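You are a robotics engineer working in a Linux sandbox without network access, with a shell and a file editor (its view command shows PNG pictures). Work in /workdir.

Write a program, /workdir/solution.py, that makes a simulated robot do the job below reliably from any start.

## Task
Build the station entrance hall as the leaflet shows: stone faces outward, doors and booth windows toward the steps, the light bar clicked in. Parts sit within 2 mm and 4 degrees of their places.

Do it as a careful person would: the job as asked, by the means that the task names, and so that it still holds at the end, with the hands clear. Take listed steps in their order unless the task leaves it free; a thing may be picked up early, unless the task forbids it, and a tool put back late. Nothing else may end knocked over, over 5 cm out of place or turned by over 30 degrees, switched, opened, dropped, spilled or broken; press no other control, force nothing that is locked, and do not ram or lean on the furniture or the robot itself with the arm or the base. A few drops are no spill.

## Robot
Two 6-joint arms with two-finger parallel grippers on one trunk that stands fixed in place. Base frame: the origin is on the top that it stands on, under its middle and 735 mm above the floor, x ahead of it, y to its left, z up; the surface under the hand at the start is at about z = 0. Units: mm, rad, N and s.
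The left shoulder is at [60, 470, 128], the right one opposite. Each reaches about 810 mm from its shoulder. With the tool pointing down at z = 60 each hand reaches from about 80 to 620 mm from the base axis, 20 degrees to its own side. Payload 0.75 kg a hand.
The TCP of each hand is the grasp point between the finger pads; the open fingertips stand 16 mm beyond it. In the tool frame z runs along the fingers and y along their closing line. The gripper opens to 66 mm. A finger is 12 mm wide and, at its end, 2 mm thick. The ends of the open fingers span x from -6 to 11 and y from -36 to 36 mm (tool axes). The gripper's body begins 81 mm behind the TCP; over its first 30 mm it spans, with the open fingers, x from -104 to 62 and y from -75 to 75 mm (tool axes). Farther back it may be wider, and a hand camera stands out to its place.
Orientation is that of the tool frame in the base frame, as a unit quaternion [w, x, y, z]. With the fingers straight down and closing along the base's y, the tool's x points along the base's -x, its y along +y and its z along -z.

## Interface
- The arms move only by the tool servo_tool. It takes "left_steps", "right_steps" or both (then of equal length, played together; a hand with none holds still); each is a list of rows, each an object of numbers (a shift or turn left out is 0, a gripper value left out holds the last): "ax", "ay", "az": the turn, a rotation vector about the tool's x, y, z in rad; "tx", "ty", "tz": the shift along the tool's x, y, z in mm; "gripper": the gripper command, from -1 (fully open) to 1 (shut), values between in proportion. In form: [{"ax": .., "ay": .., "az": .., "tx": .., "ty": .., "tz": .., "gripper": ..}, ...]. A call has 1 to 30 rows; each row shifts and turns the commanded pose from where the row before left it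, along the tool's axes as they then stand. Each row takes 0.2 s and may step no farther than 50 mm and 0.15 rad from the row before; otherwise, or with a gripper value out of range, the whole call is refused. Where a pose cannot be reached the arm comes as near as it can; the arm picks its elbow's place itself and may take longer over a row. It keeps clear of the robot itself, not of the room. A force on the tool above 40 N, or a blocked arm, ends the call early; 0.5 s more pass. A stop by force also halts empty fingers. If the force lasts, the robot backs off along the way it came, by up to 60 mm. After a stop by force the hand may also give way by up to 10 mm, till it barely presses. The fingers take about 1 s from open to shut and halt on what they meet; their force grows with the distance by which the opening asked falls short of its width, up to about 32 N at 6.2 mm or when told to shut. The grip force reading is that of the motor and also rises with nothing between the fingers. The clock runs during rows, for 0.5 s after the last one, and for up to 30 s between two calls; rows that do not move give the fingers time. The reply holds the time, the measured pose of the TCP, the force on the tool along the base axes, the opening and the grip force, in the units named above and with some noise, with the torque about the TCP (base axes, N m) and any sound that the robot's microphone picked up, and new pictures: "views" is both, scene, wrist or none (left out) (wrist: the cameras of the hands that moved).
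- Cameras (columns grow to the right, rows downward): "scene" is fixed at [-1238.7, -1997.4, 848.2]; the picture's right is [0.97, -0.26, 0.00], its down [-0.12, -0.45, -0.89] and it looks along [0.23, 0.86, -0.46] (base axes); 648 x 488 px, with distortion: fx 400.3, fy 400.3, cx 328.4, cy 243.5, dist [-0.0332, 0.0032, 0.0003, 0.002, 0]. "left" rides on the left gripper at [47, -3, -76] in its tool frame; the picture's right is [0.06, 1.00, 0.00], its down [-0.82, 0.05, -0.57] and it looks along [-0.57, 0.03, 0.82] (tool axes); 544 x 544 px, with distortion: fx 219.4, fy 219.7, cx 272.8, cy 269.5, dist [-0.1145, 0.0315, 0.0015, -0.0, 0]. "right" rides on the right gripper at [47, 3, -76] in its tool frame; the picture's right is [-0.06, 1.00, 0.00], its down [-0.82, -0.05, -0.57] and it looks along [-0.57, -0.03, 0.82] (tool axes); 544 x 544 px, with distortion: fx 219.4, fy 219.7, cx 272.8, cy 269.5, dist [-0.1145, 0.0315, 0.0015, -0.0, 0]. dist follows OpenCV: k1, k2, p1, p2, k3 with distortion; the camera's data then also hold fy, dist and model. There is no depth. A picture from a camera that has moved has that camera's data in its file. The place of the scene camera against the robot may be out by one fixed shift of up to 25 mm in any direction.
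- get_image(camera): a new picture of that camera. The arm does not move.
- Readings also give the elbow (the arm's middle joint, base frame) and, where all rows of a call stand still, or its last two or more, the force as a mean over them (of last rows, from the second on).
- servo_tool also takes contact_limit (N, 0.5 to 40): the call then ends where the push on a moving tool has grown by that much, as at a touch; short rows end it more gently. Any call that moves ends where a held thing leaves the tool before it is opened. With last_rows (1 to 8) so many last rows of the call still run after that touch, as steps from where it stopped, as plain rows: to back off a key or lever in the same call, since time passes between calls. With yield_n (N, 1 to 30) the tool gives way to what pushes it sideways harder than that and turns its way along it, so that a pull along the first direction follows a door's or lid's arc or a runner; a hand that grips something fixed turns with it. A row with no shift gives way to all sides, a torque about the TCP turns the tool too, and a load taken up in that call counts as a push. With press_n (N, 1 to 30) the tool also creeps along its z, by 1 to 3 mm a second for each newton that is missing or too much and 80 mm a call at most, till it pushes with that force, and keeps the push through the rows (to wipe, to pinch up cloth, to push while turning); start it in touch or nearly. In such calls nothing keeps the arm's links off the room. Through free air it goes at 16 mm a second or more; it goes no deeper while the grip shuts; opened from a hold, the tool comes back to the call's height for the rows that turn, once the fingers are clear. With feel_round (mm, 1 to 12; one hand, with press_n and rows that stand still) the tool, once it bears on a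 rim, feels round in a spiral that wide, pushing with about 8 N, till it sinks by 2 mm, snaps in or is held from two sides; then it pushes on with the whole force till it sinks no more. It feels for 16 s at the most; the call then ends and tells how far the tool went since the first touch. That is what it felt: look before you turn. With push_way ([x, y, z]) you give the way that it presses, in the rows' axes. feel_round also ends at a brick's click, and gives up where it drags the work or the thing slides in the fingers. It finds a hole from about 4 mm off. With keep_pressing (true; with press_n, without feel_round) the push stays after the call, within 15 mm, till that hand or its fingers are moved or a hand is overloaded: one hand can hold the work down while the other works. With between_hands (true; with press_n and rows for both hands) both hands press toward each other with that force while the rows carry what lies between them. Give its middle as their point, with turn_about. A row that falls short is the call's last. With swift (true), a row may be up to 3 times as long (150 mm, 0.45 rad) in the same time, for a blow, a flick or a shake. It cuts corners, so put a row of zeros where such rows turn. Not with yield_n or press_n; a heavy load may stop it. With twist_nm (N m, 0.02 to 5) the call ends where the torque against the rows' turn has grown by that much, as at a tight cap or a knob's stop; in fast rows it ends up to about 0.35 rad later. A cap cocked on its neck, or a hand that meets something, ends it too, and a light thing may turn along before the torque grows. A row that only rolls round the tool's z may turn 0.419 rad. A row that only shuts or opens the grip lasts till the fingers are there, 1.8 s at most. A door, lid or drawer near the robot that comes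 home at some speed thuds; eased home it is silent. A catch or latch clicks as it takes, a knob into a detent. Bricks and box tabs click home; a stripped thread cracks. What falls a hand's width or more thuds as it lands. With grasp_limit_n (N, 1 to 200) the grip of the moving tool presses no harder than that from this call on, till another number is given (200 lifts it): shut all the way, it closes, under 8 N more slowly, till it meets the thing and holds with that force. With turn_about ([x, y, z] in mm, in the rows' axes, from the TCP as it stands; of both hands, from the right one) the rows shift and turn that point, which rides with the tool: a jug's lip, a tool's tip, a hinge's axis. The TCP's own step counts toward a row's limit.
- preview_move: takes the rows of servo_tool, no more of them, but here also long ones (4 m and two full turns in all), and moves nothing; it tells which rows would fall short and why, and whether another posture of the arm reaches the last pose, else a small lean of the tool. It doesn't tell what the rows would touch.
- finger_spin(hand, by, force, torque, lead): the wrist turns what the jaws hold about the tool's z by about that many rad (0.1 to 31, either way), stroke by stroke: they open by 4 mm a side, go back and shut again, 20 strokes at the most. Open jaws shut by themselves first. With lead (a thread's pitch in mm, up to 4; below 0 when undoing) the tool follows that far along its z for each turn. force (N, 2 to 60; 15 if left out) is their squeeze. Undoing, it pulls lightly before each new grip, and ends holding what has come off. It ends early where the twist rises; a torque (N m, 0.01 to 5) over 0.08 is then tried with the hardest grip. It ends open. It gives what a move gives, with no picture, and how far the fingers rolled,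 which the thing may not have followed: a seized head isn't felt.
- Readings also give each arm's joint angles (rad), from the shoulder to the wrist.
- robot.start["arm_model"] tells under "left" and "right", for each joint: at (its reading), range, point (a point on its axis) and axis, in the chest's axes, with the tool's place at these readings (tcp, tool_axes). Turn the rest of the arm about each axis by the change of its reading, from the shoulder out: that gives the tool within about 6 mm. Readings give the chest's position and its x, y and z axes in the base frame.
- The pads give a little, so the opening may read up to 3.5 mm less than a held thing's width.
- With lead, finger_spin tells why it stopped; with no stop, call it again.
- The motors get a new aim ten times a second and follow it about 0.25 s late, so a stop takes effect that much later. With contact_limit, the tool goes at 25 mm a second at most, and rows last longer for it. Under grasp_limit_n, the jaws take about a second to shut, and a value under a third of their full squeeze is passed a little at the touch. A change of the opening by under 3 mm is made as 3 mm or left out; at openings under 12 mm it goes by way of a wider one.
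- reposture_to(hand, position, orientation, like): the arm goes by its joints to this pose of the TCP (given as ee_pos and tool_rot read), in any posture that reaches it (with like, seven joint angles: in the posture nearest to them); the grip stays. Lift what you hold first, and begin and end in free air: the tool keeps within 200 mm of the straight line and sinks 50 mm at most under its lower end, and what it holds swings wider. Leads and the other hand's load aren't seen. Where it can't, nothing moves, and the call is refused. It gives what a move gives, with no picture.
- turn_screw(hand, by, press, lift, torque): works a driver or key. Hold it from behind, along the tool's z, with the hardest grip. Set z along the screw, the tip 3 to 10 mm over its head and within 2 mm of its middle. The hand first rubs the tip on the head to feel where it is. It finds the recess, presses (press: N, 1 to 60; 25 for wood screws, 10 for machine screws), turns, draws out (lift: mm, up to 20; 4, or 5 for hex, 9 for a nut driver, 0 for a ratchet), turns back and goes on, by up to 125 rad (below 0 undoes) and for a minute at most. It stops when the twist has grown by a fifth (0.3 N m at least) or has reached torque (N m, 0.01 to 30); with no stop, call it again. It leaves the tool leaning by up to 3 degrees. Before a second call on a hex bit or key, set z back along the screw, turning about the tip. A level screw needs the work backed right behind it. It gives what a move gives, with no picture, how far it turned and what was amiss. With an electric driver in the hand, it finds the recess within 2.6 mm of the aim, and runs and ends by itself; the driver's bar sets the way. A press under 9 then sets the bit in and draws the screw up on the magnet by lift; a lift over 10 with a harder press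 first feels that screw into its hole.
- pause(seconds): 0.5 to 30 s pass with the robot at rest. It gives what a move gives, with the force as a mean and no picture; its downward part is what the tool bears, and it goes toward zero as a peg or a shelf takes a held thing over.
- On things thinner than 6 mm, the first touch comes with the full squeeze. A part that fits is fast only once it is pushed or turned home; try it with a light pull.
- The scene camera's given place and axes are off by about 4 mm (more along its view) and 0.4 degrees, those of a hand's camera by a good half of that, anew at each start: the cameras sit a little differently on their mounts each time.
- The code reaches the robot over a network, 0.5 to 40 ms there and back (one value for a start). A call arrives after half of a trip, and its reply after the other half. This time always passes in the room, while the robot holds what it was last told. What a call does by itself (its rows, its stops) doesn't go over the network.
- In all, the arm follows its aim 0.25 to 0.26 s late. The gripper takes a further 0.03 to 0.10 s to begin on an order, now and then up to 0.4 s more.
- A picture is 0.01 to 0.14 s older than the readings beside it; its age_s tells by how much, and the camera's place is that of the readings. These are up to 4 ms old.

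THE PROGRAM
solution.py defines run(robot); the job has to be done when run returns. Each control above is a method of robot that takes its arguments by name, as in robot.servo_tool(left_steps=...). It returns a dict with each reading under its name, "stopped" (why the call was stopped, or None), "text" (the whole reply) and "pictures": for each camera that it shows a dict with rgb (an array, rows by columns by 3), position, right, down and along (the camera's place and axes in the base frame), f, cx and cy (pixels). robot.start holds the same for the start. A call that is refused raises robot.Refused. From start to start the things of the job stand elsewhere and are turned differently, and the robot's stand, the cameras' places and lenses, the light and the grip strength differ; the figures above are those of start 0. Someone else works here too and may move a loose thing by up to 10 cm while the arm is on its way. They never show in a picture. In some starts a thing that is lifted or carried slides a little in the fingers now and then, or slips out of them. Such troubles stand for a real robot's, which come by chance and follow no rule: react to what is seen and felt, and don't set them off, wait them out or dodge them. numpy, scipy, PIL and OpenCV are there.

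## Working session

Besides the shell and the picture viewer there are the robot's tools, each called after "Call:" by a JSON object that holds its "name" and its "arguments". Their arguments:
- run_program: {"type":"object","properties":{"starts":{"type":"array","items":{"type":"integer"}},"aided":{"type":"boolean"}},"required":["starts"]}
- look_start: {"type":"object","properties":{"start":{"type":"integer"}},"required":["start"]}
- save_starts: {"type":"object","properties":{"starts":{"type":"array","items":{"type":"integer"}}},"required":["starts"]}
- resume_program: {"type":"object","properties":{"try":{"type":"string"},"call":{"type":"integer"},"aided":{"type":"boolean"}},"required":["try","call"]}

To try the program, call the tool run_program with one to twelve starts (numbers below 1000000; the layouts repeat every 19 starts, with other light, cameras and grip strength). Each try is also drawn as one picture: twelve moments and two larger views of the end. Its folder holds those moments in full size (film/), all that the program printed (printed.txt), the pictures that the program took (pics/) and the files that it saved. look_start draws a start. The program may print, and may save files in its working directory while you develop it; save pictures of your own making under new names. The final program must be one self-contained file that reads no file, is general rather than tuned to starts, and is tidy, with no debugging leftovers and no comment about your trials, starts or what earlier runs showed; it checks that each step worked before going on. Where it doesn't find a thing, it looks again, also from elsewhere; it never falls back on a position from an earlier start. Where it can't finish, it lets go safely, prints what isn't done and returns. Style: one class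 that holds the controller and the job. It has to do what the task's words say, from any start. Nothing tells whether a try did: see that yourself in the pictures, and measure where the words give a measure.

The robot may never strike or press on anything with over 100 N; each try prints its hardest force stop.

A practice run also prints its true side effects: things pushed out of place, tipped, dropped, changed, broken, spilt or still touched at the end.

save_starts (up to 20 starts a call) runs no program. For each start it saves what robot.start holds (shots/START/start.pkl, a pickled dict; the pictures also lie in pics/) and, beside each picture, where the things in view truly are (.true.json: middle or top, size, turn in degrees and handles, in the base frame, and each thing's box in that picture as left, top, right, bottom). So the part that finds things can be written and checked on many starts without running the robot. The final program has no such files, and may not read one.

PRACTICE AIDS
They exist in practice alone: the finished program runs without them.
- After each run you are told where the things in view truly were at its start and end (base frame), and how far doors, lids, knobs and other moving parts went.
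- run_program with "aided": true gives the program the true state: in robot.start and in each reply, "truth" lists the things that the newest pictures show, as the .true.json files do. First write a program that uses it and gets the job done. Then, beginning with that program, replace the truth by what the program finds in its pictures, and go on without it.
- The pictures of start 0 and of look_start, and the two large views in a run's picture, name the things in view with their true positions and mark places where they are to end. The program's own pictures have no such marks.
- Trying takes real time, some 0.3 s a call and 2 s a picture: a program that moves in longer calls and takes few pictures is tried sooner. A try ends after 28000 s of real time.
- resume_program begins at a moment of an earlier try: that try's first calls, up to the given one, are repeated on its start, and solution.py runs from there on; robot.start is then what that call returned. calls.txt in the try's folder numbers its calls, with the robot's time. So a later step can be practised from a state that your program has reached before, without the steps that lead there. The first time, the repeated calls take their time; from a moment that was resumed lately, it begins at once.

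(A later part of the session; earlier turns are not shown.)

Call:
{"name": "resume_program", "arguments": {"try": "024_start10", "call": 171, "aided": true}}

```text
start 10: the program ran to its end; ended at 474 s after 176 calls; force stops 0; side effects: none; picture: runs/025_start10/film.png
truly, at the start (base frame, mm): window wall middle [405.0, 35.0, 59.0], turned -90.0 degrees; door wall middle [350.0, 35.0, 59.0], turned -90.0 degrees; short side wall middle [295.0, 85.0, 59.0], turned -90.0 degrees; double bench middle [151.0, -40.0, 9.0], turned 2.0 degrees; short side wall middle [295.0, -15.0, 59.0], turned -90.0 degrees; double bench middle [115.0, -336.0, 9.0], turned -47.0 degrees; ticket booth middle [117.0, 28.0, 18.0], turned -178.0 degrees; column middle [235.0, 135.0, 62.0], turned -90.0 degrees; column middle [235.0, 95.0, 62.0], turned -90.0 degrees; column middle [235.0, 55.0, 62.0], turned -90.0 degrees; column middle [235.0, 15.0, 62.0], turned -90.0 degrees; column middle [235.0, -25.0, 62.0], turned -90.0 degrees; column middle [235.0, -65.0, 62.0], turned -90.0 degrees; ceiling frame middle [275.0, -435.0, 20.0], turned -90.0 degrees; gabled roof middle [430.0, -450.0, 31.0], turned -90.0 degrees; clock turret middle [474.0, -186.0, 31.0], turned -12.0 degrees
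truly, at the end (base frame, mm): window wall middle [213.0, -227.0, 59.0], turned 93.0 degrees; door wall middle [350.0, 35.0, 59.0], turned -90.0 degrees; short side wall middle [295.0, 85.0, 59.0], turned -90.0 degrees; double bench middle [369.0, -156.0, 25.0], turned 90.0 degrees; short side wall middle [295.0, -15.0, 59.0], turned -90.0 degrees; double bench middle [370.0, -244.0, 25.0], turned -91.0 degrees; ticket booth middle [382.0, -200.0, 34.0], turned -90.0 degrees; column middle [235.0, 135.0, 62.0], turned -90.0 degrees; column middle [235.0, 95.0, 62.0], turned -90.0 degrees; column middle [235.0, 55.0, 62.0], turned -90.0 degrees; column middle [235.0, 15.0, 62.0], turned -90.0 degrees; column middle [235.0, -25.0, 62.0], turned -90.0 degrees; column middle [235.0, -65.0, 62.0], turned -90.0 degrees; ceiling frame middle [275.0, -435.0, 20.0], turned -90.0 degrees; gabled roof middle [430.0, -450.0, 31.0], turned -90.0 degrees; clock turret middle [474.0, -186.0, 31.0], turned -12.0 degrees
KeyboardInterrupt: too many troubles
```

```bash
cd /workdir && grep -v "refine\|bring to 1[0-9]\|bring to 9" runs/025_start10/log.txt | cut -c1-160 | head -150
```

```text
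#171 250s c1 === step 2 booth
#181 270s c3 inspect booth merit 0.93 share 0.83 at (115.1 27.9 18.1) yaw -177.9 tilt 0.0 truth [117.  28.  18.] -178 0
#181 270s c4 take right booth point [ 0  0 30] axis [1. 0. 0.] cost 0.0 tool z [ 0.  0. -1.] x [-0.01 -1.    0.  ]
#191 283s c4   taken opening 30.5 [-1.7 -0.0 -0.9 | 0.0 -0.4 -0.0]
#197 296s c7   gauge n 155 *0.73/2.0(1.4) 0.73/2.0(1.3) 0.73/2.1(1.4) change [-1.3 0.7 -0.2 | 1.0 0.6 0.1] cams 0.9/0.82 0.4/0.83
           at (377.7 -200.4 46.7) yaw -90.5 tilt 2.3 truth [ 378. -200.   47.] -91 3 goal [-4.8 0.4 12.7 | 1.8 1.4 -0.5]
#201 299s c8   gauge n 154 *0.69/1.9(0.3) 0.68/1.9(1.4) 0.71/1.9(0.6) change [0.2 0.0 0.2 | 0.3 -0.4 -0.0] cams 0.7/0.83 0.4/0.83
           at (383.6 -200.8 42.4) yaw -90.1 tilt 0.6 truth [ 383. -201.   42.] -90 1 goal [1.8 -0.8 8.4 | 0.3 -0.5 -0.1]
#202 301s c8   bring to 3.5 -> [-0.1 -0.0 2.9 | 0.5 -0.1 0.0] F [0.8 0.8 1.5]
#203 302s c8   bring to -2.0 -> [0.2 0.2 0.2 | 0.3 -0.1 0.1] F [-4.2 -4.4  5.4]
#205 302s c9   gauge n 112 *0.75/1.8(0.5) 0.75/1.8(0.7) 0.72/1.7(0.5) change [-0.1 0.0 -0.4 | 0.3 -0.4 -0.4] cams 0.8/0.81 0.3/0.81
           at (382.2 -199.9 33.9) yaw -90.3 tilt 0.8 truth [ 382. -200.   34.] -90 1 goal [0.4 0.3 -0.1 | 0.6 -0.5 -0.3]
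#210 306s c10   gauge n 185 *0.82/1.7(0.8) 0.82/1.7(0.8) 0.82/1.7(0.9) change [0.3 0.3 -0.1 | 0.1 0.7 -0.2] cams 0.7/0.83 0.3/0.83
           at (382.5 -199.7 33.8) yaw -90.2 tilt 0.7 truth [ 382. -200.   34.] -90 0 goal [0.3 0.3 -0.1 | 0.1 0.7 -0.2]
#210 306s c10 === step 3 window wall
#218 324s c12 inspect window wall merit 0.85 share 0.74 at (404.9 35.4 58.5) yaw -90.2 tilt 0.0 truth [405.  35.  59.] -90 0
#218 324s c12 take right window wall point [ 0  0 92] axis [0. 1. 0.] cost 0.4 tool z [ 0.02  0.34 -0.94] x [0.05 0.94 0.34]
#228 333s c12   taken opening 4.6 [0.0 0.0 1.7 | -0.0 0.1 0.0]
Trying again: there is no clear way for the window wall.
#228 333s c14 set down at [ 218. -230.    9.] up [0. 0. 1.]
#231 342s c16   gauge n 218 *0.70/2.8(1.8) 0.70/2.8(3.9) 0.39/4.2(10.2) change [-0.7 -1.4 -0.3 | -0.9 0.8 0.0] cams 1.0/0.85
           at (210.8 -228.1 75.1) yaw -87.1 tilt 0.6 truth [ 212. -228.   74.] -87 1
#243 361s c17 inspect window wall merit 0.70 share 0.66 at (217.1 -228.2 60.4) yaw -87.1 tilt 0.0 truth [ 215. -228.   59.] -87 0
#243 361s c17 take right window wall point [ 0  0 92] axis [0. 1. 0.] cost 0.0 tool z [ 0.  0. -1.] x [0. 1. 0.]
#252 369s c18   taken opening 4.6 [0.1 -0.0 -0.5 | 0.0 -0.1 -0.0]
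#259 384s c22   gauge n 754 *0.75/1.6(1.3) 0.80/1.6(1.4) 0.78/0.9(1.7) change [1.1 -0.4 1.2 | -0.1 -0.8 -0.1] cams 0.4/0.81 0.4/0.79
           at (411.6 -202.1 80.6) yaw 89.9 tilt 0.5 truth [ 411. -202.   80.] 90 1 goal [9.7 -2.9 14.6 | -0.4 -0.4 -0.1]
#263 387s c23   gauge n 677 *0.79/0.9(0.4) 0.75/0.6(0.4) 0.79/1.0(0.4) change [0.2 0.1 0.1 | 0.0 0.1 -0.1] cams 0.4/0.80 0.6/0.76
           at (402.3 -199.7 73.4) yaw 89.9 tilt 0.3 truth [ 401. -199.   73.] 90 1 goal [0.2 -0.0 7.4 | -0.3 0.0 -0.1]
#264 390s c23   bring to 3.5 -> [0.1 0.7 5.3 | 0.3 0.1 0.0] F [2.6 3.1 2.1]
#265 391s c23   bring to -2.0 -> [2.8 0.3 5.0 | 0.2 -0.5 -0.1] F [ 1.  -0.5 14. ]
#267 391s c25   gauge n 727 *0.75/1.4(3.1) 0.75/1.4(3.1) 0.74/1.8(2.8) change [-2.9 0.9 -0.2 | -0.0 2.1 0.1] cams 0.3/0.70 0.5/0.75
           at (403.2 -199.1 71.0) yaw 90.0 tilt 1.4 truth [ 402. -199.   71.] 90 2 goal [-0.1 1.1 5.0 | 0.3 1.4 0.1]
#268 393s c25   bring to 8.0 -> [-0.2 0.6 7.5 | 0.1 1.5 0.1] F [ 0.6 -0.9 -2.7]
#271 394s c27   gauge n 685 *0.80/1.4(2.1) 0.80/1.4(2.1) 0.73/1.9(4.5) change [2.0 -0.5 -0.0 | -0.1 -1.2 -0.1] cams 0.4/0.79 0.4/0.79
           at (405.0 -200.5 75.8) yaw 90.0 tilt 1.2 truth [ 404. -200.   75.] 90 0 goal [3.9 -0.5 9.8 | 0.1 -1.2 0.0]
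#272 397s c27   bring to 3.5 -> [-1.6 -0.4 5.3 | 0.1 -0.1 0.2] F [1.4 1.5 6.9]
#273 398s c27   bring to 8.0 -> [-2.1 -0.8 7.3 | -0.1 0.3 -0.2] F [-3.3 -2.9 -2.1]
#274 398s c27   bring to 3.5 -> [0.6 0.2 3.5 | 0.2 -0.1 0.1] F [ 0.1  1.2 -0.4]
#275 400s c27   bring to -2.0 -> [1.0 0.6 0.3 | 0.1 -0.3 -0.0] F [-0.4 -2.   5.2]
#277 400s c28   gauge n 657 0.78/1.6(0.6) 0.78/1.4(0.6) *0.78/2.1(0.7) change [0.7 -0.5 -0.1 | -0.1 -0.3 -0.0] cams 0.3/0.78 0.5/0.77
           at (403.4 -200.3 66.6) yaw 90.0 tilt 0.9 truth [ 402. -199.   66.] 90 0 goal [2.1 -0.3 0.6 | -0.0 -0.9 0.0]
#278 402s c28   bring to 7.8 -> [1.5 0.0 6.7 | -0.3 -0.8 0.1] F [ 0.   0.5 -2.7]
#281 403s c30   gauge n 685 *0.78/0.6(0.5) 0.78/0.7(0.5) 0.79/0.9(0.5) change [-0.1 0.4 -0.3 | 0.1 0.3 -0.0] cams 0.5/0.80 0.7/0.75
           at (401.6 -198.5 74.5) yaw 90.0 tilt 0.6 truth [ 401. -198.   74.] 90 1 goal [-0.6 2.0 8.5 | 0.6 0.1 -0.1]
#282 406s c30   bring to 3.5 -> [1.1 -0.9 3.6 | -0.1 -0.5 -0.1] F [1.8 0.5 0.2]
#283 406s c30   bring to 8.0 -> [-1.1 0.2 7.8 | -0.1 0.2 -0.0] F [-2.9 -1.9 -1.3]
#284 407s c30   bring to 3.5 -> [2.2 0.5 5.1 | 0.2 -0.5 0.1] F [0.4 2.  5.8]
#285 408s c30   bring to 8.0 -> [-0.0 -0.1 7.0 | 0.1 0.0 -0.0] F [ 0.5  0.4 -2.7]
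#286 409s c30   bring to 3.5 -> [1.5 -1.0 4.1 | -0.0 -0.5 -0.0] F [1.  0.2 2.7]
#287 410s c30   bring to 8.0 -> [0.5 -1.7 8.4 | -0.3 -0.1 -0.0] F [-2.4 -3.  -2.6]
#288 410s c30   bring to 3.5 -> [0.3 2.0 4.9 | 0.2 -0.1 0.2] F [1.5 0.6 3.5]
#289 411s c30   bring to 8.0 -> [-0.4 -1.9 8.7 | -0.0 0.1 -0.1] F [ 0.1  0.6 -3. ]
#290 412s c30   bring to 3.5 -> [1.1 0.3 5.1 | -0.1 -0.5 -0.1] F [1.  0.  4.2]
#291 413s c30   bring to -2.0 -> [2.7 2.2 2.8 | 0.6 -0.5 -0.2] F [0.1 0.1 9.2]
#293 413s c32   gauge n 673 *0.78/2.0(2.5) 0.78/2.0(2.6) 0.58/2.3(12.0) change [-0.5 2.5 -0.3 | 1.1 0.5 0.1] cams 0.1/0.78 0.6/0.76
           at (404.0 -196.7 69.2) yaw 90.0 tilt 1.8 truth [ 403. -197.   69.] 90 2 goal [2.4 4.8 3.2 | 1.8 -0.3 -0.0]
#294 416s c32   bring to 6.2 -> [2.2 4.5 4.7 | 1.7 -0.3 0.1] F [ 0.1  0.6 -2.5]
#297 417s c34   gauge n 687 *0.79/1.2(0.6) 0.79/1.3(0.6) 0.79/1.3(0.6) change [-0.1 -0.2 -0.0 | 0.0 0.2 -0.2] cams 0.5/0.69 0.4/0.77
           at (403.2 -199.3 76.1) yaw 90.0 tilt 0.3 truth [ 402. -199.   76.] 90 1 goal [1.4 0.7 10.1 | 0.1 -0.3 -0.0]
#298 419s c34   bring to 3.5 -> [0.8 2.0 4.9 | 0.5 -0.1 0.0] F [0.8 2.  2.4]
#299 420s c34   bring to 8.0 -> [0.1 -0.8 8.9 | -0.1 0.2 -0.0] F [ 0.5 -0.4 -3.4]
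#300 421s c34   bring to 3.5 -> [2.3 0.2 5.6 | 0.3 -0.5 0.0] F [4.3 3.1 1.6]
#301 422s c34   bring to 8.0 -> [1.0 -1.4 7.4 | -0.2 -0.2 0.0] F [-4.  -3.8 -1.2]
#302 423s c34   bring to 3.5 -> [1.6 2.3 4.7 | 0.5 -0.3 -0.1] F [1.1 0.4 5.5]
#303 423s c34   bring to 8.0 -> [-0.9 -0.4 7.4 | -0.1 0.3 -0.1] F [ 0.6  0.2 -3.1]
#304 424s c34   bring to 3.5 -> [1.5 0.2 5.2 | 0.2 -0.5 -0.0] F [ 4.   2.7 -0.7]
#305 425s c34   bring to 8.0 -> [0.9 1.0 7.7 | 0.3 -0.2 -0.1] F [-3.1 -3.  -1.9]
#306 426s c34   bring to 3.5 -> [1.3 0.1 4.8 | -0.0 -0.3 -0.0] F [1.  0.3 1.8]
#307 427s c34   bring to 8.0 -> [-0.5 -0.1 7.6 | -0.1 0.1 0.0] F [ 0.2  0.1 -2.4]
#308 428s c34   bring to 3.5 -> [0.3 1.5 4.7 | 0.3 -0.3 0.2] F [ 3.5  2.8 -0.4]
#309 428s c34   bring to 8.0 -> [-0.0 -0.5 8.2 | -0.1 -0.1 0.2] F [-3.5 -2.7 -1.6]
#311 428s c35   gauge n 670 0.79/0.7(0.8) 0.79/0.9(0.8) *0.79/1.3(0.9) change [0.8 0.3 -0.1 | 0.2 -0.3 0.0] cams 0.5/0.82 0.3/0.79
           at (402.3 -200.4 74.2) yaw 90.2 tilt 0.6 truth [ 401. -200.   74.] 90 0 goal [0.7 -0.3 8.2 | 0.1 -0.6 0.2]
#315 432s c37   gauge n 677 *0.80/1.2(0.5) 0.80/0.8(0.5) 0.80/1.3(0.5) change [-0.0 0.3 -0.3 | -0.0 0.3 -0.0] cams 0.5/0.81 0.3/0.77
           at (402.0 -199.2 75.3) yaw 89.7 tilt 0.2 truth [ 401. -199.   75.] 90 1 goal [-0.1 1.0 9.3 | 0.2 0.1 -0.3]
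#316 435s c37   bring to 3.5 -> [2.3 -0.5 3.3 | 0.1 -0.4 -0.1] F [-1.   1.1  0.7]
#317 436s c37   bring to -2.0 -> [2.1 0.1 0.3 | 0.2 -0.5 -0.1] F [-1.  -2.1  5.2]
#319 436s c39   gauge n 659 *0.77/1.9(0.6) 0.78/2.0(0.6) 0.72/1.6(7.7) change [-0.2 0.5 -0.4 | -0.1 0.3 0.0] cams 0.1/0.77 0.4/0.77
           at (403.5 -199.6 66.5) yaw 90.1 tilt 0.5 truth [ 402. -200.   66.] 90 1 goal [1.9 0.5 0.5 | 0.2 -0.5 0.1]
#320 438s c39   bring to 7.6 -> [0.7 1.2 8.0 | 0.5 -0.5 -0.1] F [-0.1  0.4 -2. ]
Trying again: the window wall does not go into its place.
#323 444s c40 set down at [ 218. -230.    9.] up [0. 0. 1.]
#326 449s c41   gauge n 211 *0.73/2.4(4.9) 0.70/2.6(5.7) 0.52/4.4(21.7) change [0.1 2.0 -1.8 | 2.0 0.0 -0.0] cams 0.6/0.86
           at (215.1 -227.5 77.1) yaw 93.0 tilt 2.4 truth [ 214. -228.   78.] 93 0
#337 461s c45 inspect window wall merit 0.72 share 0.61 at (216.0 -228.5 59.6) yaw -87.4 tilt 0.0 truth [ 213. -226.   59.] 93 0 BAD
#337 461s c45 take right window wall point [ 0  0 92] axis [0. 1. 0.] cost 0.0 tool z [ 0.  0. -1.] x [0.01 1.   0.  ]
   #347 STOP/NOTE stopped in row 3 (right hand): the held thing left the tool; the commanded pose is now the measured one | stopped in row 3 (right hand): the h
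Trying again: the window wall has left the fingers.
Traceback (most recent call last):
  File "/workdir/dev/harness.py", line 140, in main
    b=(cls or Dev)(robot,resume); job(b)
                                  ~~~^^^
  File "solution.py", line 6, in job
    if not b.install(step): break
           ~~~~~~~~~^^^^^^
  File "/workdir/dev/harness.py", line 105, in install
    s.tries=0; s.checkpoint(); s.say('=== step',[t is step for t in STEPS].index(True),step.form.name); ok=super().install(step); return ok
                                                                                                           ~~~~~~~~~~~~~~~^^^^^^
  File "/workdir/runs/025_start10/all.py", line 1590, in install
    self.recover()
    ~~~~~~~~~~~~^^
  File "/workdir/dev/harness.py", line 108, in recover
    if s.tries>LIMITS['troubles']: raise KeyboardInterrupt('too many troubles')
                                   ^^^^^^^^^^^^^^^^^^^^^^^^^^^^^^^^^^^^^^^^^^^^
KeyboardInterrupt: too many troubles
#347 474s c46 END wall 296 rss 323 MB
```

```bash
cd /workdir; wc -l src/* dev/*.py; cat solution.py
```

```text
   144 src/a_geometry.py
   142 src/b_shapes.py
   117 src/c_parts.py
    68 src/c_steps.py
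   138 src/d_vision.py
   155 src/d_vision2.py
   204 src/e_control.py
    99 src/f_plan.py
   143 src/g_find.py
   118 src/h_survey.py
   232 src/i_handle.py
    58 src/j_job.py
     9 dev/data.py
    52 dev/ex.py
    32 dev/geo.py
   145 dev/harness.py
    20 dev/kin.py
    99 dev/lab.py
    19 dev/parts.py
   110 dev/shapes.py
     4 dev/sub.py
    25 dev/survey_probe.py
  2133 total
import sys; sys.path.insert(0,'/workdir/dev')
from harness import *
def job(b):
    LIMITS['wall']=1500
    for step in STEPS[2:]:
        if not b.install(step): break
def run(robot): main(robot,job,resume=('024_start10',171))
```

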